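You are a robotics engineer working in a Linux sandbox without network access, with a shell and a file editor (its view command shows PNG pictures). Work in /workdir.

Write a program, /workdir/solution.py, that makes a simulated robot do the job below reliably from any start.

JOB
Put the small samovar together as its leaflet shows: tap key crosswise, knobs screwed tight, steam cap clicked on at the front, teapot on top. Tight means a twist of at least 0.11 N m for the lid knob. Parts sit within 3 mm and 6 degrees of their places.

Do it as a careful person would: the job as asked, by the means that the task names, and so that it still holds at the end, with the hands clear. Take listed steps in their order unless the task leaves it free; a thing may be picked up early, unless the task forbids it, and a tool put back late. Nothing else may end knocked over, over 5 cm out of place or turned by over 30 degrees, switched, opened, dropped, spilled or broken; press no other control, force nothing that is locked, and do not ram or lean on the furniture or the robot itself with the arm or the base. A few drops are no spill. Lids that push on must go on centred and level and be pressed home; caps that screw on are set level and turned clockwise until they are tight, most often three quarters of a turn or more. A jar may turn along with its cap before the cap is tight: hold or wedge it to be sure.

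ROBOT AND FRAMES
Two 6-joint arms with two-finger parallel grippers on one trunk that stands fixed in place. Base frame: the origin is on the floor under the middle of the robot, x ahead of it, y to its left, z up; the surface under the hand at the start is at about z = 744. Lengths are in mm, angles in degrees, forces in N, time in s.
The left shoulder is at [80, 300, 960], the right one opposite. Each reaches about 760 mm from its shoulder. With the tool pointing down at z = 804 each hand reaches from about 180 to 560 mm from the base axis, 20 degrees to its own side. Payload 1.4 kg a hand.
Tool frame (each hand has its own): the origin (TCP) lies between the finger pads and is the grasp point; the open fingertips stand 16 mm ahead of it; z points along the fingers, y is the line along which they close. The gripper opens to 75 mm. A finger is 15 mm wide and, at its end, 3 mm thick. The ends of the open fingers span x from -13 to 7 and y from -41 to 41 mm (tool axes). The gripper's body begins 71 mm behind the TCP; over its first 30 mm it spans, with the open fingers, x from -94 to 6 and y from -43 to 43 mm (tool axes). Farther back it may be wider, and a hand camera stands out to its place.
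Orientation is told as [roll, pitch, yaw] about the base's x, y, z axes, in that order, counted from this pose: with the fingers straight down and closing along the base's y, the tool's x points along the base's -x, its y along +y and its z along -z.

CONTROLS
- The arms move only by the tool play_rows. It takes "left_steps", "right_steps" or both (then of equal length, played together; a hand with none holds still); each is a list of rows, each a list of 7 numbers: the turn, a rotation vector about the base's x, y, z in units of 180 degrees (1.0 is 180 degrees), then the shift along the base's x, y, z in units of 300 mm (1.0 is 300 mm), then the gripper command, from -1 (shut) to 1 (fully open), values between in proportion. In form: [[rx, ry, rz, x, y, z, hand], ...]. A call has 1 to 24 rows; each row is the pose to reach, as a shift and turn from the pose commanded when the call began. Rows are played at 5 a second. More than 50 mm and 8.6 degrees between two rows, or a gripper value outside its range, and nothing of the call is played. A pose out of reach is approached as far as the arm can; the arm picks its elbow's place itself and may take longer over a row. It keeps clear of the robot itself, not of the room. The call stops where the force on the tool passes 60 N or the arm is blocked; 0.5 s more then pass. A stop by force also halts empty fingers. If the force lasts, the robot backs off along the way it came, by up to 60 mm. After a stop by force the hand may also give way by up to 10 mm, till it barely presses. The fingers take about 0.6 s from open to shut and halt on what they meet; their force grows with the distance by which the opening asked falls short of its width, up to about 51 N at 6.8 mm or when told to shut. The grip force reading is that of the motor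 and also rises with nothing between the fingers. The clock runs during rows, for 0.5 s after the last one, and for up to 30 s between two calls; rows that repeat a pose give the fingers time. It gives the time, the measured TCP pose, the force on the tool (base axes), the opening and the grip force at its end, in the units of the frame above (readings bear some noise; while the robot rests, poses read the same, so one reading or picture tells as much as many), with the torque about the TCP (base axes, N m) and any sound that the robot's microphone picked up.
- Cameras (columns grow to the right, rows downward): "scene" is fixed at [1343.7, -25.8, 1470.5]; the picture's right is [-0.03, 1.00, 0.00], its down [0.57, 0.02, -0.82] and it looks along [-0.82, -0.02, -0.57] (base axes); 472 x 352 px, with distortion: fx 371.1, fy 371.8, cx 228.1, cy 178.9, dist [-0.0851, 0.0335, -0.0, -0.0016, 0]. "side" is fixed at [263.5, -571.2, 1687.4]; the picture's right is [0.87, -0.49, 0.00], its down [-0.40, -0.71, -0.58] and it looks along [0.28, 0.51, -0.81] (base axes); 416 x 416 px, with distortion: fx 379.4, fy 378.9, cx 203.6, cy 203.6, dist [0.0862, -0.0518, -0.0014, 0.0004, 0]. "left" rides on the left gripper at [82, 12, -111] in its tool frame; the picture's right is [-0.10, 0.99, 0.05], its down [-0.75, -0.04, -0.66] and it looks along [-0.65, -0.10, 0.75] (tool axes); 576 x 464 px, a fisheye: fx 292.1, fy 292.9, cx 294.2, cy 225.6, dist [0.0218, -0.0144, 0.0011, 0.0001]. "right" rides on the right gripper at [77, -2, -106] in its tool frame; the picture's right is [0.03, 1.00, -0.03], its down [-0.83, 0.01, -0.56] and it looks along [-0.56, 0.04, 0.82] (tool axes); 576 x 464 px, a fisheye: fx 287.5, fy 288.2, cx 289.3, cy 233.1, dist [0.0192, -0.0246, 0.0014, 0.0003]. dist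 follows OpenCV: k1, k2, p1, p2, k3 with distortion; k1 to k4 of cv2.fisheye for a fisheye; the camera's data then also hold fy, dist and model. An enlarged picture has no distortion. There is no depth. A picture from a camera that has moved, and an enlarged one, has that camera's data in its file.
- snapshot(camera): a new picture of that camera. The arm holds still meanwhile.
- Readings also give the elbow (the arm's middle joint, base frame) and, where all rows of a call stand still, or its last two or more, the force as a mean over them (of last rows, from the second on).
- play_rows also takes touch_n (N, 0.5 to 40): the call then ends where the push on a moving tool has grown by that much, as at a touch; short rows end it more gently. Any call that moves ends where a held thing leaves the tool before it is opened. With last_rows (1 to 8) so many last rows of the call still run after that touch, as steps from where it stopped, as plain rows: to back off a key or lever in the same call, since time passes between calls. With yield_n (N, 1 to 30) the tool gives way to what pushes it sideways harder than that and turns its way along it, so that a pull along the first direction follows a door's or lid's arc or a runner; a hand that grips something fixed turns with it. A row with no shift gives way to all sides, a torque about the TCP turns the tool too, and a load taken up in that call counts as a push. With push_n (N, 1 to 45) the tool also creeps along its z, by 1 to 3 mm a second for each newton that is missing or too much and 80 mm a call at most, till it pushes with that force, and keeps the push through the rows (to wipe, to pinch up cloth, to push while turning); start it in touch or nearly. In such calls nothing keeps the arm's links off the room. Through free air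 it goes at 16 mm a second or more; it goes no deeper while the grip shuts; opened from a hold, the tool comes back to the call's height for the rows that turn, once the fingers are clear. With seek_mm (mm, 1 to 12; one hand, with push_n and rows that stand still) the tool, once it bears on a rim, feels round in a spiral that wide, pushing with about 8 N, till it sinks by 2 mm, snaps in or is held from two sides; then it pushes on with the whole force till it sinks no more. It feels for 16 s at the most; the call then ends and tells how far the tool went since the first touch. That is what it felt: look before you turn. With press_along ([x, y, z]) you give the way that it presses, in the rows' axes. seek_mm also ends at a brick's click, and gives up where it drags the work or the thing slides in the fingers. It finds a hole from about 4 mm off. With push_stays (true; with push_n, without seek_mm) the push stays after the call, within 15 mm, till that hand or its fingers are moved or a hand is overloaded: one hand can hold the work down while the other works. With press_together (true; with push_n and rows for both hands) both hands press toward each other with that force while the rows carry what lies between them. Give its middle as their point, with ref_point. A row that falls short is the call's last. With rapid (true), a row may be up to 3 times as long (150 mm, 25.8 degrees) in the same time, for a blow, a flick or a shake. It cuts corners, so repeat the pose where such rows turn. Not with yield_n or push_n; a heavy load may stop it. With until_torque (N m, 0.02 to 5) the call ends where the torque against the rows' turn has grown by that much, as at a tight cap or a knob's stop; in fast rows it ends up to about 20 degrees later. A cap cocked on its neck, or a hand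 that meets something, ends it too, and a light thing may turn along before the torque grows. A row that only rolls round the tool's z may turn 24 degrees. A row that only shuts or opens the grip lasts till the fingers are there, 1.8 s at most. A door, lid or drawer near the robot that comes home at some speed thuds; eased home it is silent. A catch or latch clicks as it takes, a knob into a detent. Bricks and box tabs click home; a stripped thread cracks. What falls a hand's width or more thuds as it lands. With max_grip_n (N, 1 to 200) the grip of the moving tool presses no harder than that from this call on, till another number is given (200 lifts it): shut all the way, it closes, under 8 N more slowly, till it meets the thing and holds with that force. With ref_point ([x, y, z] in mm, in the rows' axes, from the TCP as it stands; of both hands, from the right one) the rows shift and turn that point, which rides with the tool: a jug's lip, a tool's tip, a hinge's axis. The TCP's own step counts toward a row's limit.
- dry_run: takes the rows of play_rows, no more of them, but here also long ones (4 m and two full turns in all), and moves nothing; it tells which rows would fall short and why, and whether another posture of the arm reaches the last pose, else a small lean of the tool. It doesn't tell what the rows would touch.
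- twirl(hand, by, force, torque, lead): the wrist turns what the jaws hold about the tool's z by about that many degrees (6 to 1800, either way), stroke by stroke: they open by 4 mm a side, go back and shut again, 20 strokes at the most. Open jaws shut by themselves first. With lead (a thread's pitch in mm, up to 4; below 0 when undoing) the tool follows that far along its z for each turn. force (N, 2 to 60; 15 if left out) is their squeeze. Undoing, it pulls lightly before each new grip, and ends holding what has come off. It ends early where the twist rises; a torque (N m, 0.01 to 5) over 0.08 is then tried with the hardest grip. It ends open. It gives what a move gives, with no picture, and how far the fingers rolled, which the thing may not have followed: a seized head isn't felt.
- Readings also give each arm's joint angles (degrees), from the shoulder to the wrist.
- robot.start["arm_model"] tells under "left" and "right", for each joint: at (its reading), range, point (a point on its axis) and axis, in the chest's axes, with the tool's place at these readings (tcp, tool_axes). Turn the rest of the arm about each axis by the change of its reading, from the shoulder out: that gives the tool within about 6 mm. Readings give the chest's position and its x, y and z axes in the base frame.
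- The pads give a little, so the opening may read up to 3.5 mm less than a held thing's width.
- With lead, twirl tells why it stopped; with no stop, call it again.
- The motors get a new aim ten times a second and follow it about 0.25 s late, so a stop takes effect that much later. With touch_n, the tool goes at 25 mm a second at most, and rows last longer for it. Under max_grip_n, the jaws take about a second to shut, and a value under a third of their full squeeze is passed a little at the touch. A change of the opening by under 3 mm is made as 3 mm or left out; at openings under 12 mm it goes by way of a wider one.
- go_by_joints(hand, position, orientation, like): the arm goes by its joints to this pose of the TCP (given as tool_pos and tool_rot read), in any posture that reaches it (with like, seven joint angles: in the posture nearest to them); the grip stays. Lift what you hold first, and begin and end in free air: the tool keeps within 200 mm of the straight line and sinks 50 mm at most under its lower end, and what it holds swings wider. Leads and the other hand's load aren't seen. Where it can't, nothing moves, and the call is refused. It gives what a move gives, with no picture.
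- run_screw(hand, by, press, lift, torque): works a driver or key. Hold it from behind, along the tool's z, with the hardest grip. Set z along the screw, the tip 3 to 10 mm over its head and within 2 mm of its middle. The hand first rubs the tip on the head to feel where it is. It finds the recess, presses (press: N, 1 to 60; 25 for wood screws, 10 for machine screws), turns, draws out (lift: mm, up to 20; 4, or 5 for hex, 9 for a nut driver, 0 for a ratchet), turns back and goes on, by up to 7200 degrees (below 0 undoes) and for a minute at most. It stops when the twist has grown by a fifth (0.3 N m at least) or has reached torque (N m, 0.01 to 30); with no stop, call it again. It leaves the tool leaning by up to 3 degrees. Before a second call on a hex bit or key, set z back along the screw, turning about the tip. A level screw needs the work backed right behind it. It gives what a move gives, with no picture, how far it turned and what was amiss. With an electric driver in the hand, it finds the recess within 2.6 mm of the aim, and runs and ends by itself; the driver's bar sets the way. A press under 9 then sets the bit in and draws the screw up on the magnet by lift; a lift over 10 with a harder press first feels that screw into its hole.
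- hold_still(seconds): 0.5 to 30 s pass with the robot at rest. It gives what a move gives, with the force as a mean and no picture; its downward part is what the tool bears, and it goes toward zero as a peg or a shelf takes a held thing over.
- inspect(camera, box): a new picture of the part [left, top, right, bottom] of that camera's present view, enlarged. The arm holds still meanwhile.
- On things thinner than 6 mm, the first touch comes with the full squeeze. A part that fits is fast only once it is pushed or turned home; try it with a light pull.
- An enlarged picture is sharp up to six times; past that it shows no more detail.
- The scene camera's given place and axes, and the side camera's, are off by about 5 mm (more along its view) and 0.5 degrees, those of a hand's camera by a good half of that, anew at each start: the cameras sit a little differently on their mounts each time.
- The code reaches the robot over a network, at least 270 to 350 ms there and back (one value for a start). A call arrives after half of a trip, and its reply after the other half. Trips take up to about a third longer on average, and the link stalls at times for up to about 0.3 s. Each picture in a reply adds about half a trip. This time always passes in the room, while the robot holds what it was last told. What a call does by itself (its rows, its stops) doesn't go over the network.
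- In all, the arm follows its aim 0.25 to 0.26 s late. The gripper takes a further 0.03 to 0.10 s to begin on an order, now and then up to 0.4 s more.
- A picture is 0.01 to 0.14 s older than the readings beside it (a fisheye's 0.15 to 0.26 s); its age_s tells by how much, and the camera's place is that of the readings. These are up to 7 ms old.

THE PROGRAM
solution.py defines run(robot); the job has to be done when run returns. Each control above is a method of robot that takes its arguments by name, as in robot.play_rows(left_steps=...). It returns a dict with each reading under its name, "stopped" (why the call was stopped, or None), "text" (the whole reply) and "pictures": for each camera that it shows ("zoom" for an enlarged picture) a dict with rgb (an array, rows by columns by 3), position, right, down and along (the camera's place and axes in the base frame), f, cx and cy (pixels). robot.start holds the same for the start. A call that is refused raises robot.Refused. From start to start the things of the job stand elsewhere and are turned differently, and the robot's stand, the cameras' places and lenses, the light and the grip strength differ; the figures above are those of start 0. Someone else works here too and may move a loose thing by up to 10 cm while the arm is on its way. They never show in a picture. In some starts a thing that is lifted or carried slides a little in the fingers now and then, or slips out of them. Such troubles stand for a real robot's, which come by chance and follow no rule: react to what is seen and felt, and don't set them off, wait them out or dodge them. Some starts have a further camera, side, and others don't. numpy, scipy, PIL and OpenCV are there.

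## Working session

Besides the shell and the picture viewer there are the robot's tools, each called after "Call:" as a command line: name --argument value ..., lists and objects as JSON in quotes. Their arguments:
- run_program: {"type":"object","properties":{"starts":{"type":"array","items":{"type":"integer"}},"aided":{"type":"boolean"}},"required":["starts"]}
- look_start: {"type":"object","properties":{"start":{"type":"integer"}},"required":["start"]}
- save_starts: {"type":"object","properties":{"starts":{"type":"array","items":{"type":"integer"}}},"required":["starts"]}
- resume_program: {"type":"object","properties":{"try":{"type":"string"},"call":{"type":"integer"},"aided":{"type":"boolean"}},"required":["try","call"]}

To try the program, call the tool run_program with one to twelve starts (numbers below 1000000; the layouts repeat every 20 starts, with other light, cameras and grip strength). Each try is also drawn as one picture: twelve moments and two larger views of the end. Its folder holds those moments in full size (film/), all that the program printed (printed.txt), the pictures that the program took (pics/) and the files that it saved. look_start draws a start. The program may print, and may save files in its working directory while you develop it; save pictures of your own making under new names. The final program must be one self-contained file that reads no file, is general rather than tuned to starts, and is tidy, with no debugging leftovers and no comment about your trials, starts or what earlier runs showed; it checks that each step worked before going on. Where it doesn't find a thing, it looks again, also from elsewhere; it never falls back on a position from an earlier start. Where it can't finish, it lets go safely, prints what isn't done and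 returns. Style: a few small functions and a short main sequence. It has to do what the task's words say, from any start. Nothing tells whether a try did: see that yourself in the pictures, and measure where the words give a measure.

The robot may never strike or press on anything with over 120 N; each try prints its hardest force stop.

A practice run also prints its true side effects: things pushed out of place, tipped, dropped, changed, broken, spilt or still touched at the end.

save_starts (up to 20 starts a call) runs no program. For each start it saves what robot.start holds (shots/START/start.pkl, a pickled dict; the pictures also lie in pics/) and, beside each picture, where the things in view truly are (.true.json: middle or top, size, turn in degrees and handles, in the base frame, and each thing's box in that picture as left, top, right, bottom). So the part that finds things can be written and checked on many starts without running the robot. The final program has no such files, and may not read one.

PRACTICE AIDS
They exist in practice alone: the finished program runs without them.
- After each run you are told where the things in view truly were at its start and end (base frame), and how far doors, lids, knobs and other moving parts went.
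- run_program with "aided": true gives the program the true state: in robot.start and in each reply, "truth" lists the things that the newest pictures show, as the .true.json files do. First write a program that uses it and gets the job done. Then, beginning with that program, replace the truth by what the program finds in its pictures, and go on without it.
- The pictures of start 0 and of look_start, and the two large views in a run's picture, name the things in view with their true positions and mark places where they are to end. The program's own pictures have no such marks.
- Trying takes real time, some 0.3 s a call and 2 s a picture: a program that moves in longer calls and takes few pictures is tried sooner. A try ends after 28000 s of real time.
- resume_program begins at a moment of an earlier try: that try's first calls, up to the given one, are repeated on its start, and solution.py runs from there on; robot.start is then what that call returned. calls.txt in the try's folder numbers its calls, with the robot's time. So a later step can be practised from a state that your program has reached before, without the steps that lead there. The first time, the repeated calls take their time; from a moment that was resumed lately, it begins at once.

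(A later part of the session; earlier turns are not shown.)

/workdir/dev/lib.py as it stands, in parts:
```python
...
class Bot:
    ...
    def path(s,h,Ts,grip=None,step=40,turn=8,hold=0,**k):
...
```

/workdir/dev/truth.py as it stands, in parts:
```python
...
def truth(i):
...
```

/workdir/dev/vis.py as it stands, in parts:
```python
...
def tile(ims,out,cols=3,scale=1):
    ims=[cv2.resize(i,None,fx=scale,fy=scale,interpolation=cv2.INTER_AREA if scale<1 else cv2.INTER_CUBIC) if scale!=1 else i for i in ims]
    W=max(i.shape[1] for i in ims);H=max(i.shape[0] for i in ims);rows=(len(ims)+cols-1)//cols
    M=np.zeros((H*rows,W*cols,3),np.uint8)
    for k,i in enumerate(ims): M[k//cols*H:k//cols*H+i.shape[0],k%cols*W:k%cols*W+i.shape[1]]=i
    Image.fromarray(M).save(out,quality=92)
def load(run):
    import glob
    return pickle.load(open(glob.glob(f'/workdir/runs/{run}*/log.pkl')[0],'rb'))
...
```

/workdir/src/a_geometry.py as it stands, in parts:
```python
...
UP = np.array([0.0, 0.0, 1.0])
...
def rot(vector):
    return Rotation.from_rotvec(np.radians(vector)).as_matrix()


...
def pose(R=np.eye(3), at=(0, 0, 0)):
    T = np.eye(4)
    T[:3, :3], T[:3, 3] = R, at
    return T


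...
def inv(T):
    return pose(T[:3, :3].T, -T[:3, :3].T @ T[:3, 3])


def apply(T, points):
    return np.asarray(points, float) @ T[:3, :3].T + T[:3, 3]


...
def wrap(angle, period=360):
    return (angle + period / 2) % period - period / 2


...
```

```bash
cd /workdir && cat dev/models.py dev/params.json dev/proxy.py dev/t_survey.py dev/t_find.py dev/truth.py dev/vis.py dev/core.py dev/bundle.py dev/calib.py
```

```text
import sys; sys.path.insert(0,'/workdir/dev')
from core import *
import json
P0=dict(
 knob=dict(r0=8.5,z1=12,r1=11.72,z2=16.5,z3=30.5,r2=7.2,z4=34.2,rb=4,z5=34.8,rh=3.1,rc=4.1),
 cap=dict(r=9.37,z1=14,r2=2,z2=18.75),
 key=dict(r0=3.8,z0=3.5,r1=5.7,z1=20,rc=9.3,z2=23.5,rn=4,t=3.1,zb=25.5,xa=14,za=37,xb=16.2,zc=42,xc=13.3,zd=52.5,ze=57.8,hx=7.3,hz=42.3,hz2=50,hr=3),
 lid=dict(R=70.3,z1=6,z2=8.5,zm=12.5,rg=33,zg=14.5,rc=23.5,zc=14.6,zt=32,ri=21.3,rb=19.9,sx=51.5,sr=2.9,sz=23.5,vy=48,vr=5.5,vz=21,vh=3),
 crown=dict(r0=26,z1=17,R=36,z2=28,zt=38,ra=32.5,rb=30.5,zb=36,zl=31.5,rl=27,rm=21.5,zm=17,ri=20,zi=15.5),
 pot=dict(zb=15,zc=25,zd=35,ze=44,r0=28,z0=7,ra=26,rb=34.5,rc=38.3,rd=37.5,re=32.5,zn=50,rn=23.4,zt=60,rr=21.2,ri=19,rs=38.3,zs=27,ss=6.3,
          hx1=28,hz1=48,hx2=45,hz2=51,hx3=56,hz3=44,hx4=57,hz4=28,hx5=49,hz5=19,hx6=34,hz6=18,hr=4,sx1=35,sz1=22,sx2=51,sz2=28,sx3=57,sz3=42,sx4=61,sz4=55,sr1=7.5,sr2=5.5,sr3=4.2,sr4=3),
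 potlid=dict(r0=18.3,z1=7,R=23.4,z2=9.3,zm=13.5,rk0=5,zk0=16,rk=7.5,zk1=23,zk2=26.5,rk3=4,zt=30),
 body=dict(zt=150,R=72.5,Ri=66,zr=143,Rw=71.5,rb3=70,rb2=63,rb1=47,zn1=43,rn=27,zn0=30,rf=46,zp=17,rc=19,zc=199,rct=17.5,rcd=16,hw=54,zp0=12,
           ty=100,tr=11.5,tz=85,tz1=57,tr1=9,tz0=52,thc=7,th=6,pz=71,pr=6.5,sy=127,sr=4.5,sz=48,hx=97.5,hz=138,hr=8,hl=28,zb1=135,zb2=103),
)
def knob(p): return Shape(Lathe([(0,11),(p.rh,11,0),(p.rh,1),(p.rc,0),(p.r0,0),(p.r0,p.z1,1),(p.r1,p.z2,0),(p.r1,p.z3),(p.r2,p.z4),(p.rb,p.z4,0),(p.rb,p.z5),(0,p.z5)]))
def cap(p): return Shape(Lathe([(0,0),(p.r,0),(p.r,p.z1),(p.r2,p.z2,0),(0,p.z2)]))
def key(p):
    side=[(p.xa,p.za),(p.xb,p.zc),(p.xc,p.zd)]
    poly=[(0,p.zb),(0,p.ze)]+side+[(-x,z) for x,z in side]
    return Shape(Lathe([(0,0),(p.r0,0),(p.r1,p.z0,0),(p.r1,p.z1),(p.rc,p.z1),(p.rc,p.z2),(p.rn,p.z2),(p.rn,p.zb+4,0),(0,p.zb+4)]),
                 Hull([(x,y,z) for x,z in poly for y in (-p.t,p.t)]))
def lid(p):
    return Shape(Lathe([(p.rb,p.zc-3,0),(62,5,0),(62,0,0),(65,0),(65,p.z1,0),(p.R,p.z1),(p.R,p.z2),(52,p.zm,0),(p.rg,p.zg,1),(p.rc,p.zc),(p.rc,p.zt),(p.ri,p.zt),(p.rb,p.zt-1.4)],sides=64),
      marks=[*[Lathe([(0,11),(p.sr,11,0),(p.sr,p.sz-1,0),(p.sr-1,p.sz),(0,p.sz)],(s*p.sx,0,0),sides=20) for s in(-1,1)],
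      Lathe([(0,12),(p.vr,12,0),(p.vr,p.vz-1.2),(p.vr-1.2,p.vz,0),(p.vh,p.vz,1),(0,p.vz)],(0,-p.vy,0),sides=24)])
def crown(p): return Shape(Lathe([(p.ri,0),(p.r0,0),(p.r0,p.z1),(p.R,p.z2),(p.R,p.zt),(p.ra,p.zt),(p.rb,p.zb),(p.rb,p.zl,0),(p.rl,p.zl),(p.rm,p.zm),(p.ri,p.zi,1)],sides=48))
def pot(p):
    spots=[]
    for k in range(10):
        a=np.radians(36*k); d=np.array([np.cos(a),np.sin(a),0]); spots.append(Lathe([(0,-1),(p.ss,-1,0),(p.ss,0),(0,0)],d*p.rs+p.zs*UP,d,16))
    return Shape(Lathe([(0,0),(p.r0,0),(p.r0,p.z0),(p.ra,p.z0+.3,0),(p.rb,p.zb,0),(p.rc,p.zc,0),(p.rd,p.zd,0),(p.re,p.ze,0),(p.rn,p.zn,1),(p.rn,p.zt),(p.rr,p.zt,1),(p.ri,p.zt-1,1),(p.ri,48,0),(0,48)],sides=48),marks=[*spots,
      *tube([(getattr(p,f'hx{i}'),0,getattr(p,f'hz{i}'),p.hr) for i in range(1,7)]),*tube([(-getattr(p,f'sx{i}'),0,getattr(p,f'sz{i}'),getattr(p,f'sr{i}')) for i in range(1,5)])])
def potlid(p): return Shape(Lathe([(0,0),(p.r0,0),(p.r0,p.z1),(p.R,p.z1),(p.R,p.z2),(14,p.zm,0),(p.rk0,p.zk0,1),(p.rk,p.zk1,1),(p.rk,p.zk2),(p.rk3,p.zt),(0,p.zt)]))
P0['body']=dict(zt=150,R=72.5,Ri=66,zr=143,Rw=70.5,rb3=69,zb3=88,rb2=62,zb2=66,rb1=46,zb1=50,zn1=43,rn=26,zn0=32,rf=46,zp=17,zf=19,rc=19,zc=199.2,rct=17.5,zct=197,rcd=16,hw=54,zp0=12,
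   ty=100,tr=11.4,tz=85,tz1=59,tr1=9,tz0=55,thc=7.2,th=6,thz=84,pz=73,pr=6,cr=7.1,cy=84,sy=128,sr=4.7,sz=51,dy=116.5,dr=5.8,hx=97.3,hz=138,hr=8.2,hl=28,ba=103,bb=134,Rb=72,bw=1.2,zi=84,fx=46,fr=10.5)
def body(p):
    band=lambda z:[(p.Rw,z-p.bw,0),(p.Rb,z,1),(p.Rw,z+p.bw,0)]
    bend=[(0,-p.dy-(p.sy-p.dy)*np.sin(a),p.pz-(p.sy-p.dy)*(1-np.cos(a)),p.sr) for a in np.radians([0,30,60,90])]
    return Shape(Lathe([(0,p.zp-1),(p.rf,p.zp-1,0),(p.rf,p.zf),(p.rn+4,p.zn0-5,0),(p.rn,p.zn0,1),(p.rn,p.zn1,1),(p.rb1,p.zb1,0),(p.rb2,p.zb2,0),(p.rb3,p.zb3,0),*band(p.ba),*band(p.bb),(p.Rw,p.zr,0),(p.R,p.zr,0),(p.R,p.zt),(p.Ri,p.zt),(p.Ri,p.zi+15,0),(50,p.zi,0),(0,p.zi)],sides=64),
      Lathe([(0,79),(p.rc,79,0),(p.rc,p.zct,0),(p.rct,p.zc),(p.rcd,p.zc,1),(0,p.zc)]),
      marks=[box((-p.hw,p.hw),(-p.hw,p.hw),(p.zp0,p.zp)),
      Lathe([(0,p.tz0),(p.tr1,p.tz0),(p.tr1,p.tz1,0),(p.tr,p.tz1),(p.tr,p.tz),(p.thc,p.tz),(p.th,p.thz),(p.th,62,0),(0,62)],(0,-p.ty,0)),
      rod((0,-58,p.pz),(0,-p.cy-1,p.pz),p.pr,ends=0),rod((0,-p.cy,p.pz),(0,-p.ty+8,p.pz),p.cr),rod((0,-p.ty-8,p.pz),(0,-p.dy,p.pz),p.dr),
      *tube(bend),Lathe([(0,p.sz),(p.sr,p.sz),(p.sr,bend[-1][2],0),(0,bend[-1][2])],(0,-p.sy,0),sides=24),
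      *[rod((s*p.hx,-p.hl,p.hz),(s*p.hx,p.hl,p.hz),p.hr) for s in(-1,1)]])
from types import SimpleNamespace as NS
def params():
    P={k:dict(v) for k,v in P0.items()}
    if os.path.exists('/workdir/dev/params.json'):
        for k,v in json.load(open('/workdir/dev/params.json')).items():
            if k in P: P[k].update({a:b for a,b in v.items() if a in P[k]})
    return P
def build(n,p): return globals()[n](NS(**p))
NAME=dict(knob='lid knob',cap='steam cap',key='tap key',lid='small samovar lid',crown='samovar crown',pot='spotted teapot',potlid='spotted teapot lid',body='small samovar')
def true_poses(n,t,shape):
    c=np.array(t['centre'],float)
    if t.get('tilt',0)<3:
        R=rot(t['yaw']*UP); off={'body':[0,-29.5,0],'pot':[-1.5,0,0]}.get(n,[0,0,0]); p=c-R@off; p[2]=t['foot_top_z'][0]
        return [pose(R,p)]
    o=[]
    for a in range(0,360,15):
        for r in ([0] if n!='key' else [0,90]):
            R=rot(a*UP)@rot([0,t['tilt'],0])@rot(r*UP); o.append(pose(R,c-R@shape.centre))
    return o
def draw(pic,items,crop=None,size=480):
    k=size/max(pic.rgb.shape[:2]); im=cv2.resize(pic.rgb,None,fx=k,fy=k,interpolation=cv2.INTER_AREA if k<1 else cv2.INTER_CUBIC)
    for shape,T in items:
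        P,W=outline(pic,shape,T,350)
        if not len(P): continue
        off,tr,_=pull(pic,T,P,W,1.0)
        for q,t in zip(pic.project(apply(T,P)),tr):
            cv2.circle(im,tuple(int(x) for x in np.round(((q+.5)*k-.5)*16)),14,(0,255,0) if t>.3 else (255,0,255),-1,cv2.LINE_AA,4)
    return im
P0['fingers']=dict(za=15.5,xa=4.5,ba=-5,ta=2.5, zb=-9,xb=6.6,bb=-29,tb=6,ib=1, xc=6.8,bc=-47,tc=12,ic=3, xd=7,td=20.5)
def fingers(p,opening=75):
    L=[(p.za,p.xa,p.ba,p.ta,0),(p.zb,p.xb,p.bb,p.tb,p.ib),(-28,p.xc,p.bc,p.tc,p.ic),(-52,p.xd,-88,p.td,8)]
    S=[]
    for s in(-1,1):
        for a,b in zip(L,L[1:]):
            S.append(Hull([(x,s*(opening/2+y),z) for z,x0,x1,t,i in(a,b) for x,y in((x0,0),(x0,t),(x1,t),(x1,i))]))
    sh=Shape(*S,bulk=[box((-94,7),(-opening/2-21,opening/2+21),(-66,-53))]); e=sh.edges
    keep=(abs(e[:,2]-e[:,5])>1)|(e[:,2]>p.za-.1)
    keep&=np.einsum('ij,ij->i',e[:,6:9],e[:,9:12])<.95
    sh.edges=e[keep]
    return sh
def build(n,p,*a): return globals()[n](NS(**p),*a)
def blockers(e):
    if e['cam'] not in HANDS: return []
    h=e['cam']; T=pose(Rotation.from_euler('xyz',e['st'][h+'_tool_rot'],degrees=True).as_matrix()@np.diag([-1.,1,-1]),e['st'][h+'_tool_pos'])
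    return [(build('fingers',params()['fingers'],e['st'][h+'_opening']),T)]

P0['board']=dict(X=105,Y=135,w=6,rx=51,ry=-89,R=16.4,rc=7.5,rb=6.3)
def board(p,ring=0):
    S=[box((-p.X,p.X),(-p.Y,p.Y),(0,9)),*[box((s*p.X,s*(p.X-p.w)),(-p.Y,p.Y),(8,12)) for s in(-1,1)]]
    if ring: S.append(Lathe([(p.rb,8,0),(p.R,8,0),(p.R,30),(p.rc,30),(p.rb,28.8)],(p.rx,p.ry,0),sides=32))
    return Shape(*S)
{"fingers": {"za": 15.5, "xa": 4.209, "ba": -7.432, "ta": 2.923, "zb": -14.02, "xb": 6.6, "bb": -31.652, "tb": 6.361, "ib": 0.499, "xc": 6.8, "bc": -47.0, "tc": 11.959, "ic": 3.0, "xd": 7.0, "td": 21.642}, "body": {"zt": 151.477, "R": 70.32, "Ri": 63.624, "zr": 147.0, "Rw": 70.32, "rb3": 70.358, "zb3": 86.315, "rb2": 62.776, "zb2": 64.835, "rb1": 45.103, "zb1": 50.683, "zn1": 43.0, "rn": 27.029, "zn0": 30.061, "rf": 46.205, "zp": 16.883, "zf": 17.011, "rc": 19.115, "zc": 199.2, "rct": 17.471, "zct": 195.499, "rcd": 15.621, "hw": 53.74, "zp0": 10.612, "ty": 102.512, "tr": 11.511, "tz": 85.289, "tz1": 61.106, "tr1": 8.757, "tz0": 55.482, "thc": 7.206, "th": 6.191, "thz": 84.166, "pz": 72.305, "pr": 5.836, "cr": 7.127, "cy": 87.375, "sy": 130.124, "sr": 4.681, "sz": 49.088, "dy": 118.172, "dr": 5.334, "hx": 98.503, "hz": 135.687, "hr": 7.274, "hl": 25.066, "ba": 107.37, "bb": 136.33, "Rb": 71.92, "bw": 1.2, "zi": 84.0, "fx": 46.0, "fr": 10.5}, "knob": {"r0": 8.346, "z1": 11.827, "r1": 11.3, "z2": 16.744, "z3": 30.581, "r2": 6.889, "z4": 34.544, "rb": 3.841, "z5": 35.366, "rh": 3.249, "rc": 4.272}, "cap": {"r": 9.37, "z1": 13.845, "r2": 3.103, "z2": 18.758}, "key": {"r0": 4.215, "z0": 3.199, "r1": 5.928, "z1": 20.0, "rc": 9.405, "z2": 23.205, "rn": 3.663, "t": 3.024, "zb": 23.953, "xa": 14.891, "za": 37.573, "xb": 16.402, "zc": 41.859, "xc": 13.212, "zd": 52.659, "ze": 57.8, "hx": 7.3,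 "hz": 42.3, "hz2": 50.0, "hr": 3.0}, "lid": {"R": 70.3, "z1": 6.0, "z2": 8.971, "zm": 12.5, "rg": 33.493, "zg": 14.048, "rc": 24.437, "zc": 13.912, "zt": 30.878, "ri": 21.438, "rb": 19.897, "sx": 52.223, "sr": 2.409, "sz": 22.663, "vy": 47.769, "vr": 5.39, "vz": 20.927, "vh": 2.897}, "crown": {"r0": 24.652, "z1": 15.937, "R": 36.0, "z2": 28.762, "zt": 37.873, "ra": 32.407, "rb": 30.391, "zb": 35.774, "zl": 30.956, "rl": 26.442, "rm": 21.5, "zm": 17.0, "ri": 21.34, "zi": 15.826}, "pot": {"zb": 16.332, "zc": 25.123, "zd": 35.157, "ze": 41.624, "r0": 27.495, "z0": 7.637, "ra": 26.481, "rb": 35.581, "rc": 39.072, "rd": 36.748, "re": 34.003, "zn": 48.756, "rn": 22.979, "zt": 60.226, "rr": 21.206, "ri": 19.402, "rs": 37.727, "zs": 28.579, "ss": 5.558, "hx1": 28.685, "hz1": 45.755, "hx2": 45.564, "hz2": 49.409, "hx3": 57.308, "hz3": 43.604, "hx4": 57.345, "hz4": 28.794, "hx5": 47.855, "hz5": 19.448, "hx6": 33.421, "hz6": 17.405, "hr": 3.703, "sx1": 34.422, "sz1": 21.404, "sx2": 50.69, "sz2": 28.232, "sx3": 54.851, "sz3": 41.728, "sx4": 58.556, "sz4": 54.109, "sr1": 7.156, "sr2": 5.36, "sr3": 4.239, "sr4": 3.555}, "potlid": {"r0": 19.127, "z1": 7.165, "R": 23.4, "z2": 9.193, "zm": 13.5, "rk0": 5.548, "zk0": 15.772, "rk": 7.393, "zk1": 23.674, "zk2": 27.039, "rk3": 3.927, "zt": 30.129}}import pickle, cv2, numpy as np
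class Proxy:
    """Logs every call; pictures are kept as JPEG."""
    def __init__(s,robot): s.r=robot; s.start=robot.start; s.Refused=robot.Refused; s.st=robot.start; s.tag=''; s.f=open('log.pks','wb'); s.n=0; s.truth=robot.start.get('truth'); s.extra=None
    def __getattr__(s,name):
        def call(**k):
            r=getattr(s.r,name)(**k); s.n+=1
            if 'left_tool_pos' in r: s.st=r
            if r.get('truth'): s.truth=r['truth']
            e=dict(call=name,args=k,n=s.n,name=s.tag,cam=k.get('camera'),text=r.get('text'),truth=r.get('truth'),st={a:b for a,b in s.st.items() if a not in('pictures','arm_model','truth')})
            for d in (r.get('pictures') or {}).values():
                e['pic']={**d,'rgb':cv2.imencode('.jpg',d['rgb'],[1,96,cv2.IMWRITE_JPEG_SAMPLING_FACTOR,cv2.IMWRITE_JPEG_SAMPLING_FACTOR_444])[1]}
            s.note(e); return r
        return call
    def note(s,e): pickle.dump(e,s.f); s.f.flush()
def read_log(path):
    out=[]
    with open(path,'rb') as f:
        while 1:
            try: e=pickle.load(f)
            except (EOFError,pickle.UnpicklingError): return out
            if 'pic' in e: e['pic']['rgb']=cv2.imdecode(e['pic']['rgb'],1)
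            out.append(e)


from proxy import Proxy
def run(robot):
    robot=Proxy(robot); tr={t['name']:t for t in robot.truth}
    arms=[Arm(robot,h) for h in HANDS]
    for a in arms:
        robot.tag='fingers'; a.look(apply(a.pose,[0,0,0]),55)
        A=a.pose; up=aimed(heading(A[:3,3]-a.base),25,[*A[:2,3],1060])
        park=aimed(65*a.side,25,[230,300*a.side+a.side*330,1060])
        path=glide([A,up,aimed(30*a.side,25,[370,480*a.side,1060]),park],a.base); print(posture(a.base,path)[0].min().round(),a.follow(path,45),gap(a.pose,park).round(1))
    for c in ('scene','side'):
        robot.tag='all'; lens=Lens(robot.snapshot(camera=c)['pictures'][c]); tr.update({t['name']:t for t in robot.truth})
        for n,r in (('small samovar',140),('samovar lid board',200),('teapot board',200)):
            robot.tag=n
            if n in tr: enlarge(robot,c,lens,apply(inv(lens.pose),tr[n]['centre']),r)
import os; os.environ['OPENBLAS_NUM_THREADS']='1'
import sys; sys.path.insert(0,'/workdir/dev'); sys.path.insert(0,'/workdir')
import solution as S, numpy as np, time, glob, pickle
from proxy import read_log
from truth import truth
class Fake:
    def __init__(s,i): s.start=pickle.load(open(f'/workdir/shots/{i}/start.pkl','rb'))
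    def snapshot(s,camera): return s.start
TN={'samovar':'small samovar','lid board':'samovar lid board','lid':'small samovar lid','crown':'samovar crown','teapot':'spotted teapot','teapot lid':'spotted teapot lid','lid knob 1':'lid knob','lid knob 2':'lid knob'}
def err(T,thing,pose,off):
    L=T.get(TN.get(thing.name,thing.name))
    if not L: return None
    c=S.apply(pose,thing.shape.centre)-off; t=min(L,key=lambda t:S.norm(t['centre']-c))
    return c-t['centre'], S.wrap(S.heading(pose[:,0])-t['yaw'],thing.period) if thing.period and t['tilt']<5 else 0, S.angle_between(pose[:3,2],S.UP)-t['tilt']
if __name__=='__main__':
  for f in sorted(glob.glob('/workdir/runs/010_*/log.pks'))[int(sys.argv[1])::2]:
    i=int(f.split('start')[1].split('/')[0]); L=read_log(f); T=truth(i)
    for cam in sys.argv[2:]:
        b=S.Bench(Fake(i)); P={e['name']:S.Picture(e['pic']) for e in L if e['cam']==cam and 'pic' in e}; o=f'{i} {cam} '; off=np.zeros(3); t0=time.time()
        for th in [b.body,*b.boards,b.lid,b.pot,b.crown,b.pot_lid,*b.knobs,b.key,b.cap]:
            n=TN.get((th.home or th).name,(th.home or th).name)
            if n not in P or n not in T: continue
            mid=np.r_[T[n][0]['centre'][:2],b.level]
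            fit=S.search(b,P[n],th,mid,170 if th.grips else 40); e=err(T,th,fit.pose,off)
            if e is None: continue
            if th is b.body: off=e[0]; b.level=fit.pose[2,3]; e=(0*off,*e[1:])
            bad=S.norm(e[0])>9 or abs(e[1])>5 or abs(e[2])>12
            o+=f"{th.name[-5:].replace(' ','')}:{fit.match:.2f}"+(f"!({S.norm(e[0]):.0f},{e[1]:.0f},{e[2]:.0f})" if bad else '')+' '
            if bad:
                from models import draw
                pic=b.blocked(P[n],th); im=draw(pic,[(th.shape,fit.pose)],size=708); S.cv2.putText(im,f'{i} {th.name} {fit.match:.2f} {e[0].round()}',(4,20),0,.7,(255,0,0),2)
                S.cv2.imwrite(f'/tmp/bad/{i}_{cam}_{th.name.replace(" ","")}.png',im[...,::-1])
            if fit.match>.2: th.pose=fit.pose
        print(o,'%.0fs'%(time.time()-t0),flush=True)
import json,os
def truth(i):
    T={}
    for c in ['scene','side','left','right']:
        try: t=json.load(open(f'/workdir/shots/{i}/pics/000_{c}.true.json'))['things']
        except: continue
        for x in t: T[(x['name'],tuple(x['centre']))]=x
    o={}
    for x in T.values(): o.setdefault(x['name'],[]).append(x)
    return o
if __name__=='__main__':
  ids=sorted((int(x) for x in os.listdir('/workdir/shots')),key=lambda i:(i%20,i))
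  for i in ids:
    T=truth(i)
    def f(n): return ' '.join('(%d,%d %d%s)'%(*x['centre'][:2],x['yaw'],' T%d'%x['tilt'] if x['tilt'] else '') for x in T.get(n,[]))
    print(i,'S'+f('small samovar'),'key'+f('tap key'),'lid'+f('small samovar lid'),'kn'+f('lid knob'),'cap'+f('steam cap'),'cr'+f('samovar crown'),'pot'+f('spotted teapot'),'pl'+f('spotted teapot lid'), '' if os.path.exists(f'/workdir/shots/{i}/pics/000_side.png') else 'NOSIDE')
import sys; sys.path.insert(0,'/workdir/dev')
from lib import *
from PIL import Image
def rectify(C,O,ex,ey,xr,yr,sc,grid=10,T=None):
    xs=np.arange(xr[0],xr[1],1/sc); ys=np.arange(yr[1],yr[0],-1/sc)
    X,Y=np.meshgrid(xs,ys); P=np.array(O)+X[...,None]*np.array(ex)+Y[...,None]*np.array(ey)
    uv=C.project(P,T).astype(np.float32)
    im=cv2.remap(C.rgb,uv[...,0],uv[...,1],cv2.INTER_CUBIC).copy()
    if grid:
        ov=im.copy()
        for x in range(int(np.ceil(xr[0]/grid))*grid,int(xr[1]),grid):
            u=int(round((x-xr[0])*sc)); cv2.line(ov,(u,0),(u,im.shape[0]),(0,255,255),1); cv2.putText(im,str(x),(u+1,10),0,.35,(255,0,0));cv2.putText(ov,str(x),(u+1,10),0,.35,(255,0,0))
        for y in range(int(np.ceil(yr[0]/grid))*grid,int(yr[1]),grid):
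            v=int(round((yr[1]-y)*sc)); cv2.line(ov,(0,v),(im.shape[1],v),(0,255,255),1); cv2.putText(im,str(y),(0,v-1),0,.35,(255,0,0));cv2.putText(ov,str(y),(0,v-1),0,.35,(255,0,0))
        im=cv2.addWeighted(im,.65,ov,.35,0)
    return im
def tile(ims,out,cols=3,scale=1):
    ims=[cv2.resize(i,None,fx=scale,fy=scale,interpolation=cv2.INTER_AREA if scale<1 else cv2.INTER_CUBIC) if scale!=1 else i for i in ims]
    W=max(i.shape[1] for i in ims);H=max(i.shape[0] for i in ims);rows=(len(ims)+cols-1)//cols
    M=np.zeros((H*rows,W*cols,3),np.uint8)
    for k,i in enumerate(ims): M[k//cols*H:k//cols*H+i.shape[0],k%cols*W:k%cols*W+i.shape[1]]=i
    Image.fromarray(M).save(out,quality=92)
def load(run):
    import glob
    return pickle.load(open(glob.glob(f'/workdir/runs/{run}*/log.pkl')[0],'rb'))
def toolT(e,h): return pose(tool_R(e['st'][h+'_tool_rot']),e['st'][h+'_tool_pos'])
import os
os.environ['OPENBLAS_NUM_THREADS']='1'
for f in ('a_geometry','c_vision'): exec(compile(open(f'/workdir/src/{f}.py').read(),f'/workdir/src/{f}.py','exec'))
cv2.setNumThreads(1)
import sys; sys.path.insert(0,'/workdir/dev')
from calib import *
from scipy.spatial import cKDTree
class Item:
    def __init__(s,pics,n,T,prior,spread,args=(),w=1.,id=''): s.pics,s.n,s.T,s.prior,s.spread,s.args,s.w,s.id=pics,n,T,prior,np.array(spread,float),args,w,id; s.match=0
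def edge_of(shape,P,W):
    e=shape.edges; a=e[:,:3]; d=e[:,3:6]-a; L=norm(d,axis=1)+1e-9; u=d/L[:,None]
    t=(P@u.T-(a*u).sum(1))
    d2=(P*P).sum(1)[:,None]-2*P@a.T+(a*a).sum(1)-t*t+np.maximum(0,np.maximum(-t,t-L))**2+(1-W@u.T)
    k=d2.argmin(1); return k,t[np.arange(len(k)),k]/L[k]
def dedges(s0,s1,eps):
    a,b=s0.edges[:,:6],s1.edges[:,:6]
    if a.shape==b.shape and abs(a-b).max()<6*eps: return (b-a)/eps
    b=np.vstack([b,b[:,[3,4,5,0,1,2]]]); d,k=cKDTree(b).query(a); return (b[k]-a)/eps*(d<10*eps)[:,None]
def bundle(items,n,p,free,widths,sig=1.5,p0=None,count=400,minmatch=0.,scale=None):
    p=dict(p); p0=dict(p0 or p); free=[k for k in free]; eps=.02
    for width in widths:
        cache={}
        def shp(args):
            if args not in cache:
                s0=build(n,p,*args); cache[args]=s0,np.stack([dedges(s0,build(n,{**p,k:p[k]+eps},*args),eps) for k in free],-1)
            return cache[args]
        H=np.eye(len(free))/sig**2; g=np.array([p0[k]-p[k] for k in free])/sig**2; back=[]
        for it in items:
            s,D=shp(it.args); f=refine(it.pics,s,it.T,it.prior,it.spread,(width,),count); it.T=f.pose; it.match=f.match
            if f.match<=minmatch: continue
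            rows=[]
            for pic in it.pics:
                P,W=outline(pic,s,it.T,count)
                if len(P)<6: continue
                off,tr,J=pull(pic,it.T,P,W,width); k,t=edge_of(s,P,W)
                dP=D[k,:3]*(1-t)[:,None,None]+D[k,3:]*t[:,None,None]
                rows.append((off,tr,J,np.einsum('ni,nik->nk',J[:,:3]@it.T[:3,:3],dP)))
            off,tr,J,K=map(np.concatenate,zip(*rows)); w=tr/(2.5*width)**2*it.w
            S=np.diag(1/it.spread**2); A=(J.T*w)@J+S; B=(J.T*w)@K; a=(J.T*w)@off+S@gap(it.T,it.prior)
            AB=np.linalg.solve(A,np.c_[B,a]); H+=(K.T*w)@K-B.T@AB[:,:-1]; g+=(K.T*w)@off-B.T@AB[:,-1]; back.append((it,AB))
        d=np.linalg.solve(H,g)
        for k,x in zip(free,d): p[k]+=x
        for it,AB in back: it.T=moved(it.T,AB[:,-1]-AB[:,:-1]@d)
    sd=np.sqrt(np.diag(np.linalg.inv(H)))
    print(n,'match %.3f'%np.mean([it.match for it in items]),len(back),'/',len(items),' '.join('%s=%.2f%s'%(k,p[k],'(%.1f)'%s if s>.15 else '') for k,s in zip(free,sd)))
    return p
def store(n,p):
    f='/workdir/dev/params.json'; d=json.load(open(f)) if os.path.exists(f) else {}
    d[n]={k:round(float(v),3) for k,v in p.items()}; json.dump(d,open(f,'w'))
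def show(items,p,size=400,cols=4,out='/tmp/o.jpg',crop=None):
    ims=[]
    for k,it in enumerate(items):
        im=draw(it.pics[0],[(build(it.n,p,*it.args),it.T)],size=size); cv2.putText(im,f'{it.id} {it.match:.2f}',(4,14),0,.45,(255,255,0),1); ims.append(im if crop is None else im[crop])
    tile(ims,out,cols)
def readT(st,h): return pose(Rotation.from_euler('xyz',st[h+'_tool_rot'],degrees=True).as_matrix()@np.diag([-1.,1,-1]),st[h+'_tool_pos'])
def gather(n,p,runs,minmatch=0.15):
    shape=build(n,p); items=[]; last=None
    for e in views(runs):
        if e['name']=='tap' and n=='body':
            if last is not None and last[0]==e['st']['time_s'] and len(last[1].pics)==1:
                pic=Picture(e['pic']); pic.blockers=blockers(e)
                if norm(pic.pose[:3,3]-last[1].pics[0].pose[:3,3])<1: last[1].pics.append(pic)
            continue
        if KEY.get(e['name'])!=n: continue
        r=first_fit(e,n,shape)
        if r is None: continue
        pic,f,t=r; hand=e['cam'] in HANDS
        if f.match<minmatch: continue
        it=Item([pic],n,f.pose,f.pose,[30,30,30,6,6,6] if hand else [30,30,30,2,2,2],id=e['id'][4:].replace('start','')); it.match=f.match; it.e=e; it.t=t
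        items.append(it); last=e['st']['time_s'],it
    return items
import sys; sys.path.insert(0,'/workdir/dev')
from models import *
from vis import tile, load, toolT
import pickle, glob
from proxy import read_log
def views(runs):
    out=[]
    for f in sorted(sum((glob.glob(f'/workdir/runs/{r}*/log.pks') for r in runs),[])):
        for e in read_log(f):
            if 'pic' in e: e['id']=f.split('/')[3]+':%d'%e['n']; out.append(e)
    for f in sorted(sum((glob.glob(f'/workdir/runs/{r}*/log.pkl') for r in runs),[])):
        for i,e in enumerate(pickle.load(open(f,'rb'))):
            e['id']=f.split('/')[3]+':%d'%i; out.append(e)
    return out
KEY={v:k for k,v in NAME.items()}; KEY.update(samovar='body',tap='body')
def first_fit(e,n,shape):
    pic=Picture(e['pic']); pic.blockers=blockers(e); c=[t for t in e['truth'] if t['name']==NAME[n]]
    if not c: return None
    t=min(c,key=lambda t:norm(pic.project(np.array(t['centre'],float))-pic.size/2))
    hand=e['cam'] in HANDS
    return pic,locate([pic],shape,true_poses(n,t,shape),30 if hand else 15,[20,20,20,5,5,5] if hand else [10,10,10,1,1,1],4),t
if __name__=='__main__':
    P=params(); n=sys.argv[1]; shape=build(n,P[n]); ims=[]
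    V=[e for e in views(sys.argv[2].split(',')) if KEY.get(e['name'])==n]
    sel=eval(sys.argv[3]) if len(sys.argv)>3 else range(len(V))
    for k in sel:
        e=V[k]; r=first_fit(e,n,shape)
        if r is None: continue
        pic,f,t=r; im=draw(pic,[(shape,f.pose)],size=int(sys.argv[4]) if len(sys.argv)>4 else 300); cv2.putText(im,f'{k} {f.match:.2f}',(4,14),0,.5,(255,255,0),1); ims.append(im)
    tile(ims,'/tmp/o.jpg',int(sys.argv[5]) if len(sys.argv)>5 else 6); print(len(V))
```

View /workdir/start0/pics/000_scene.png

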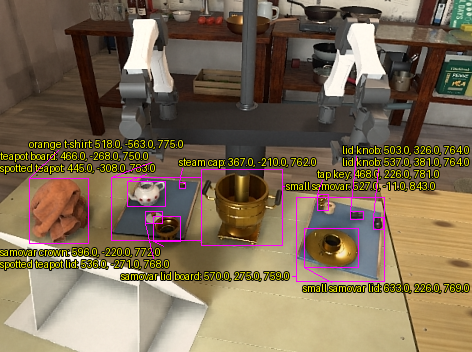

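```bash
cd /workdir && python dev/truth.py | awk 'NR%3==1'; python - <<'E'
import json
t=json.load(open('/workdir/shots/0/pics/000_scene.true.json'))
for x in t['things']: print({k:v for k,v in x.items() if k!='box'})
E
nproc
```

```text
0 S(527,-11 -101) key(468,226 -64) lid(633,226 46) kn(537,381 166 T90) (503,326 84 T90) cap(367,-210 10) cr(596,-220 166) pot(445,-308 128) pl(536,-271 12) 
1 S(479,29 84) key(393,162 33 T121) lid(517,345 98) kn(295,301 115 T90) (315,277 37 T90) cap(443,-164 -134) cr(589,-146 -173) pot(533,-260 -140) pl(429,-231 178) 
2 S(538,-183 -94) key(432,33 -173) lid(601,60 92) kn(431,145 -124) (403,108 156) cap(433,-336 -106) cr(558,-480 6) pot(431,-441 -127) pl(508,-549 -64) 
3 S(460,107 -90) key(342,247 42) lid(443,376 47) kn(254,389 -162 T90) (323,341 -162) cap(387,-127 -36) cr(597,-61 -136) pot(470,-164 -134) pl(567,-158 -170) 
4 S(412,-231 -101) key(315,17 -110) lid(461,8 -74) kn(341,126 -49 T90) (308,65 78 T90) cap(193,-379 -151) cr(395,-425 -163) pot(237,-468 -39) pl(337,-542 -96) 
5 S(511,-179 -110) key(424,63 172) lid(613,40 92) kn(450,208 65) (435,174 28) cap(371,-385 -57) cr(545,-407 28) pot(452,-474 -153) pl(602,-491 -68) 
6 S(374,-15 -76) key(267,134 -122) lid(431,219 -124) kn(279,307 -146) (289,241 -81 T90) cap(310,-227 56) cr(484,-321 33) pot(383,-265 28) pl(260,-286 178) 
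7 S(367,-39 -79) key(324,175 24) lid(478,247 -15) kn(329,312 -44 T90) (308,262 151) cap(317,-190 83) cr(479,-227 -111) pot(355,-268 -103) pl(498,-299 -90) 
8 S(459,-144 -79) key(332,97 34) lid(500,194 166) kn(364,253 129) (358,165 8 T90) cap(328,-279 -76) cr(500,-348 -93) pot(376,-357 16) pl(497,-424 83) 
9 S(391,-86 90) key(325,96 100) lid(503,169 69) kn(348,232 -57 T90) (334,192 -90) cap(221,-250 23) cr(404,-325 -111) pot(276,-352 -111) pl(396,-402 -123) 
10 S(492,29 -108) key(383,254 68) lid(579,259 62) kn(362,374 30 T90) (366,298 6 T90) cap(314,-214 -171) cr(498,-242 140) pot(408,-214 96) pl(361,-340 100) 
11 S(499,-144 -106) key(377,41 44) lid(544,117 -157) kn(370,199 131) (386,136 93) cap(355,-326 34) cr(494,-345 -59) pot(410,-407 -92) pl(539,-448 148) 
12 S(466,-224 -90) key(402,-57 59) lid(615,-53 -166) kn(428,78 80 T90) (454,11 -121) cap(387,-374 58) cr(558,-496 74) pot(419,-495 -122) pl(487,-427 154) 
13 S(402,95 -97) key(300,275 84) lid(496,378 166) kn(288,442 -171 T90) (294,359 -154 T90) cap(343,-96 175) cr(496,-115 99) pot(427,-165 143) pl(525,-187 -113) 
14 S(388,-85 -98) key(297,127 140) lid(453,208 -144) kn(287,247 -36) (295,173 -72) cap(279,-309 153) cr(494,-296 6) pot(377,-339 174) pl(490,-439 -6) 
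15 S(435,30 -85) key(275,298 -109) lid(456,344 109) kn(274,416 -151) (283,361 -25) cap(303,-167 26) cr(498,-205 -52) pot(387,-202 -25) pl(304,-236 170) 
16 S(432,-53 -128) key(467,172 -166) lid(594,187 47) kn(468,291 176) (450,227 172) cap(326,-252 -21) cr(507,-262 -54) pot(367,-323 53) pl(288,-355 72) 
17 S(418,-42 -63) key(301,107 135) lid(431,268 40) kn(259,257 78) (282,183 63) cap(310,-226 -171) cr(495,-245 -82) pot(362,-300 48) pl(279,-314 65) 
18 S(393,-68 -113) key(275,116 -54) lid(454,223 -164) kn(253,252 174) (273,183 134) cap(268,-228 54) cr(418,-240 73) pot(327,-355 147) pl(447,-334 -23) 
19 S(531,-157 -77) key(373,69 83) lid(603,79 56) kn(426,223 72 T90) (434,147 -50) cap(402,-281 -100) cr(585,-377 77) pot(463,-389 139) pl(573,-453 -179) 
{'name': 'small samovar', 'centre': [527.0, -11.0, 843.0], 'size': [211.0, 205.0, 199.0], 'yaw': -101.0, 'tilt': 0, 'foot_top_z': [744.0, 943.0]}
{'name': 'tap key', 'centre': [468.0, 226.0, 781.0], 'size': [32.0, 19.0, 58.0], 'yaw': -64.0, 'tilt': 0, 'foot_top_z': [753.0, 810.0]}
{'name': 'small samovar lid', 'centre': [633.0, 226.0, 769.0], 'size': [141.0, 141.0, 32.0], 'yaw': 46.0, 'tilt': 0, 'foot_top_z': [753.0, 785.0]}
{'name': 'samovar crown', 'centre': [596.0, -220.0, 772.0], 'size': [72.0, 72.0, 38.0], 'yaw': 166.0, 'tilt': 0, 'foot_top_z': [753.0, 791.0]}
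{'name': 'spotted teapot', 'centre': [445.0, -308.0, 783.0], 'size': [125.0, 78.0, 60.0], 'yaw': 128.0, 'tilt': 0, 'foot_top_z': [753.0, 813.0]}
{'name': 'spotted teapot lid', 'centre': [536.0, -271.0, 768.0], 'size': [47.0, 47.0, 30.0], 'yaw': 12.0, 'tilt': 0, 'foot_top_z': [753.0, 783.0]}
{'name': 'lid knob', 'centre': [537.0, 381.0, 764.0], 'size': [23.0, 23.0, 35.0], 'yaw': 166.0, 'tilt': 90, 'foot_top_z': [753.0, 776.0]}
{'name': 'lid knob', 'centre': [503.0, 326.0, 764.0], 'size': [23.0, 23.0, 35.0], 'yaw': 84.0, 'tilt': 90, 'foot_top_z': [753.0, 776.0]}
{'name': 'steam cap', 'centre': [367.0, -210.0, 762.0], 'size': [19.0, 19.0, 19.0], 'yaw': 10.0, 'tilt': 0, 'foot_top_z': [753.0, 772.0]}
{'name': 'teapot board', 'centre': [466.0, -268.0, 750.0], 'size': [210.0, 270.0, 12.0], 'yaw': -94.0, 'tilt': 0, 'foot_top_z': [744.0, 756.0]}
{'name': 'samovar lid board', 'centre': [570.0, 275.0, 759.0], 'size': [210.0, 270.0, 30.0], 'yaw': -109.0, 'tilt': 0, 'foot_top_z': [744.0, 774.0]}
{'name': 'orange t-shirt', 'centre': [518.0, -563.0, 775.0], 'corners': [[410.0, -619.0, 747.0], [453.0, -656.0, 747.0], [642.0, -533.0, 752.0], [576.0, -472.0, 745.0]], 'top_z': 855.0, 'own_corners': [[512.0, -642.0, 745.0], [514.0, -569.0, 745.0], [623.0, -529.0, 745.0], [434.0, -606.0, 745.0]], 'lies_open': 0.21, 'neck': [553.0, -483.0, 749.0]}
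2
```

```bash
cd /workdir && ls runs runs/007*/ runs/007*/pics | head -80; python - <<'E'
import sys; sys.path.insert(0,'/workdir/dev')
from truth import truth
for i in range(20):
    T=truth(i)
    print(i,[ (n[-7:],[round(v) for v in x['centre']],x.get('size'),x.get('yaw')) for n in T if n in('samovar leaflet','orange t-shirt') for x in T[n]], [n for n in T if not any(k in n for k in ('samovar','teapot','knob','key','cap','shirt'))])
E
```

```text
runs:
002_start1
003_start5
004_start5
005_start0
006_start0
007_start1
007_start13
007_start7
010_start0
010_start1
010_start12
010_start14
010_start17
010_start18
010_start2
010_start3
010_start4
010_start6
010_start8
010_start9

runs/007_start1/:
calls.txt
film
film.png
log.pkl
pics
printed.txt
solution.py

runs/007_start1/pics:
000_left.json
000_left.png
000_right.json
000_right.png
000_scene.json
000_scene.png
000_side.json
000_side.png
002_zoom.json
002_zoom.png
004_zoom.json
004_zoom.png
007_zoom.json
007_zoom.png
009_zoom.json
009_zoom.png
012_zoom.json
012_zoom.png
014_zoom.json
014_zoom.png
017_zoom.json
017_zoom.png
019_zoom.json
019_zoom.png
022_zoom.json
022_zoom.png
026_zoom.json
026_zoom.png
027_zoom.json
027_zoom.png
028_left.json
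028_left.png
030_zoom.json
030_zoom.png
031_zoom.json
031_zoom.png
032_left.json
032_left.png
033_zoom.json
033_zoom.png
035_left.json
035_left.png
039_zoom.json
039_zoom.png
041_zoom.json
041_zoom.png
044_zoom.json
044_zoom.png
0 [('t-shirt', [518, -563, 775], None, None)] []
1 [('t-shirt', [674, -487, 771], None, None)] []
2 [] []
3 [('t-shirt', [613, -417, 769], None, None)] []
4 [] []
5 [] []
6 [('t-shirt', [465, -557, 771], None, None), ('leaflet', [707, -255, 872], [420.0, 193.0, 265.0], -100.0)] []
7 [('t-shirt', [453, -548, 775], None, None), ('leaflet', [728, -192, 876], [420.0, 193.0, 265.0], -102.0)] []
8 [] []
9 [('leaflet', [689, -312, 863], [420.0, 193.0, 265.0], -96.0)] []
10 [('t-shirt', [506, -504, 770], None, None), ('leaflet', [757, -105, 871], [420.0, 193.0, 265.0], -92.0)] []
11 [] []
12 [('t-shirt', [404, -753, 772], None, None)] []
13 [('t-shirt', [522, -428, 775], None, None), ('leaflet', [755, -75, 876], [420.0, 193.0, 265.0], -78.0)] []
14 [] []
15 [('t-shirt', [485, -494, 780], None, None), ('leaflet', [730, -116, 881], [420.0, 193.0, 265.0], -74.0)] []
16 [('leaflet', [698, -352, 880], [420.0, 193.0, 265.0], -109.0), ('t-shirt', [387, -591, 779], None, None)] []
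17 [('t-shirt', [495, -543, 778], None, None), ('leaflet', [731, -183, 879], [420.0, 193.0, 265.0], -77.0)] []
18 [('leaflet', [685, -302, 879], [420.0, 193.0, 265.0], -81.0), ('t-shirt', [411, -601, 778], None, None)] []
19 [] []
```

```bash
cd /workdir && python - <<'E'
import sys; sys.path.insert(0,'/workdir/dev')
from vis import tile
from PIL import Image
import numpy as np
ims=[np.array(Image.open(f'/workdir/shots/{i}/pics/000_{c}.png').convert('RGB')) for i,c in ((6,'scene'),(6,'side'),(13,'scene'),(4,'scene'),(4,'side'),(6,'left'))]
tile(ims,'/tmp/o.jpg',3,0.9)
E
```

```text
(no output)
```

View /tmp/o.jpg

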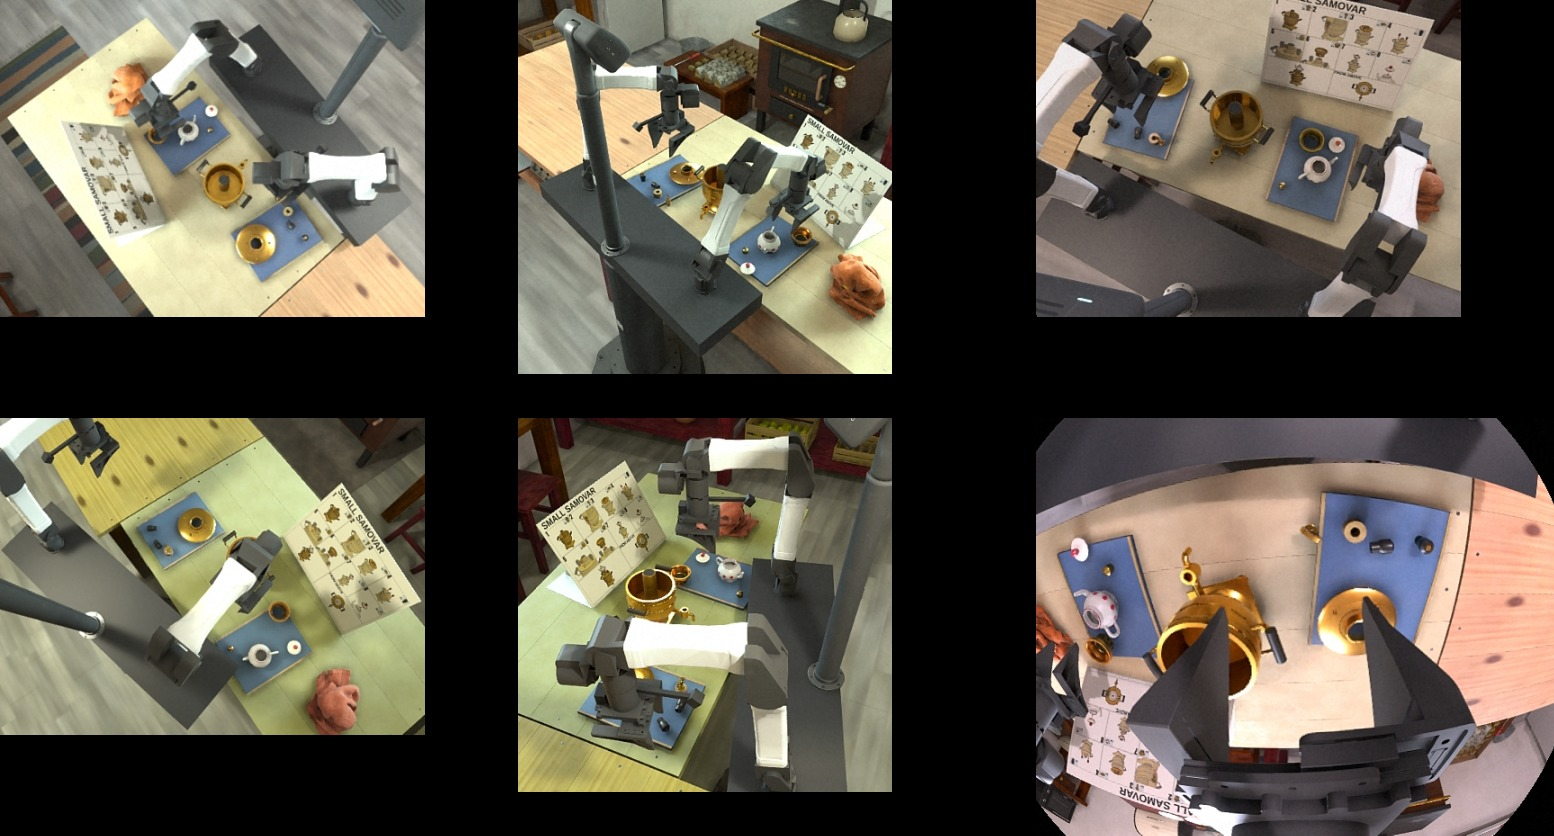

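```bash
cd /workdir && python - <<'E'
import sys; sys.path.insert(0,'/workdir/dev')
from core import *
from truth import truth
for i in range(60):
    T=truth(i)
    if 'samovar leaflet' not in T or 'teapot board' not in T: continue
    L=T['samovar leaflet'][0]; P=pose(rot(L['yaw']*UP),L['centre']); B=T['teapot board'][0]; PB=pose(rot((wrap(B['yaw']+90,180)-90)*UP),B['centre'])
    foot=apply(P,[[-210,-96,0],[210,-96,0]])
    S=T['small samovar'][0]; ax=np.array(S['centre'])+rot(S['yaw']*UP)@[0,31,0]
    o={n[-6:]:int(-apply(inv(P),T[n][0]['centre'])[1]-96) for n in('samovar crown','spotted teapot lid','spotted teapot','small samovar lid') if n in T}
    if i<40: print(i,'foot in board frame',apply(inv(PB),foot)[:,:2].round().tolist(),'base',foot[:,:2].round().tolist(),'samovar',apply(inv(P),ax)[:2].round(),o)
E
```

```text
6 foot in board frame [[-228.0, 261.0], [184.0, 181.0]] base [[649.0, -32.0], [576.0, -445.0]] samovar [-191. -341.] {' crown': 112, 'ot lid': 338, 'teapot': 221, 'ar lid': 258}
7 foot in board frame [[-291.0, 294.0], [118.0, 199.0]] base [[678.0, 33.0], [590.0, -377.0]] samovar [ -87. -356.] {' crown': 140, 'ot lid': 106, 'teapot': 253, 'ar lid': 239}
9 foot in board frame [[-321.0, 254.0], [96.0, 305.0]] base [[615.0, -93.0], [572.0, -511.0]] samovar [-190. -351.] {' crown': 186, 'ot lid': 185, 'teapot': 310, 'ar lid': 139}
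10 foot in board frame [[-315.0, 299.0], [96.0, 211.0]] base [[668.0, 108.0], [654.0, -312.0]] samovar [-116. -240.] {' crown': 158, 'ot lid': 291, 'teapot': 248, 'ar lid': 94}
13 foot in board frame [[-236.0, 216.0], [183.0, 246.0]] base [[617.0, 110.0], [705.0, -300.0]] samovar [-230. -281.] {' crown': 165, 'ot lid': 152, 'teapot': 243, 'ar lid': 63}
15 foot in board frame [[-266.0, 159.0], [133.0, 288.0]] base [[580.0, 59.0], [696.0, -344.0]] samovar [-216. -213.] {' crown': 151, 'ot lid': 346, 'teapot': 257, 'ar lid': 40}
16 foot in board frame [[-234.0, 230.0], [180.0, 165.0]] base [[676.0, -122.0], [539.0, -519.0]] samovar [-186. -320.] {' crown': 113, 'ot lid': 290, 'teapot': 226, 'ar lid': 177}
17 foot in board frame [[-243.0, 227.0], [174.0, 270.0]] base [[590.0, 0.0], [685.0, -409.0]] samovar [-215. -243.] {' crown': 147, 'ot lid': 373, 'teapot': 289, 'ar lid': 94}
18 foot in board frame [[-197.0, 206.0], [220.0, 258.0]] base [[557.0, -110.0], [623.0, -524.0]] samovar [-260. -226.] {' crown': 158, 'ot lid': 144, 'teapot': 265, 'ar lid': 50}
24 foot in board frame [[-309.0, 285.0], [110.0, 263.0]] base [[642.0, -263.0], [484.0, -653.0]] samovar [-160. -291.] {' crown': 167, 'ot lid': 178, 'teapot': 298, 'ar lid': 269}
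30 foot in board frame [[-315.0, 299.0], [96.0, 211.0]] base [[668.0, 108.0], [654.0, -312.0]] samovar [-116. -240.] {' crown': 158, 'ot lid': 291, 'teapot': 248, 'ar lid': 94}
33 foot in board frame [[-236.0, 216.0], [183.0, 246.0]] base [[617.0, 110.0], [705.0, -300.0]] samovar [-230. -281.] {' crown': 165, 'ot lid': 152, 'teapot': 243, 'ar lid': 63}
35 foot in board frame [[-266.0, 159.0], [133.0, 288.0]] base [[580.0, 59.0], [696.0, -344.0]] samovar [-216. -213.] {' crown': 151, 'ot lid': 346, 'teapot': 257, 'ar lid': 40}
36 foot in board frame [[-234.0, 230.0], [180.0, 165.0]] base [[676.0, -122.0], [539.0, -519.0]] samovar [-186. -320.] {' crown': 113, 'ot lid': 290, 'teapot': 226, 'ar lid': 177}
37 foot in board frame [[-243.0, 227.0], [174.0, 270.0]] base [[590.0, 0.0], [685.0, -409.0]] samovar [-215. -243.] {' crown': 147, 'ot lid': 373, 'teapot': 289, 'ar lid': 94}
38 foot in board frame [[-197.0, 206.0], [220.0, 258.0]] base [[557.0, -110.0], [623.0, -524.0]] samovar [-260. -226.] {' crown': 158, 'ot lid': 144, 'teapot': 265, 'ar lid': 50}
```

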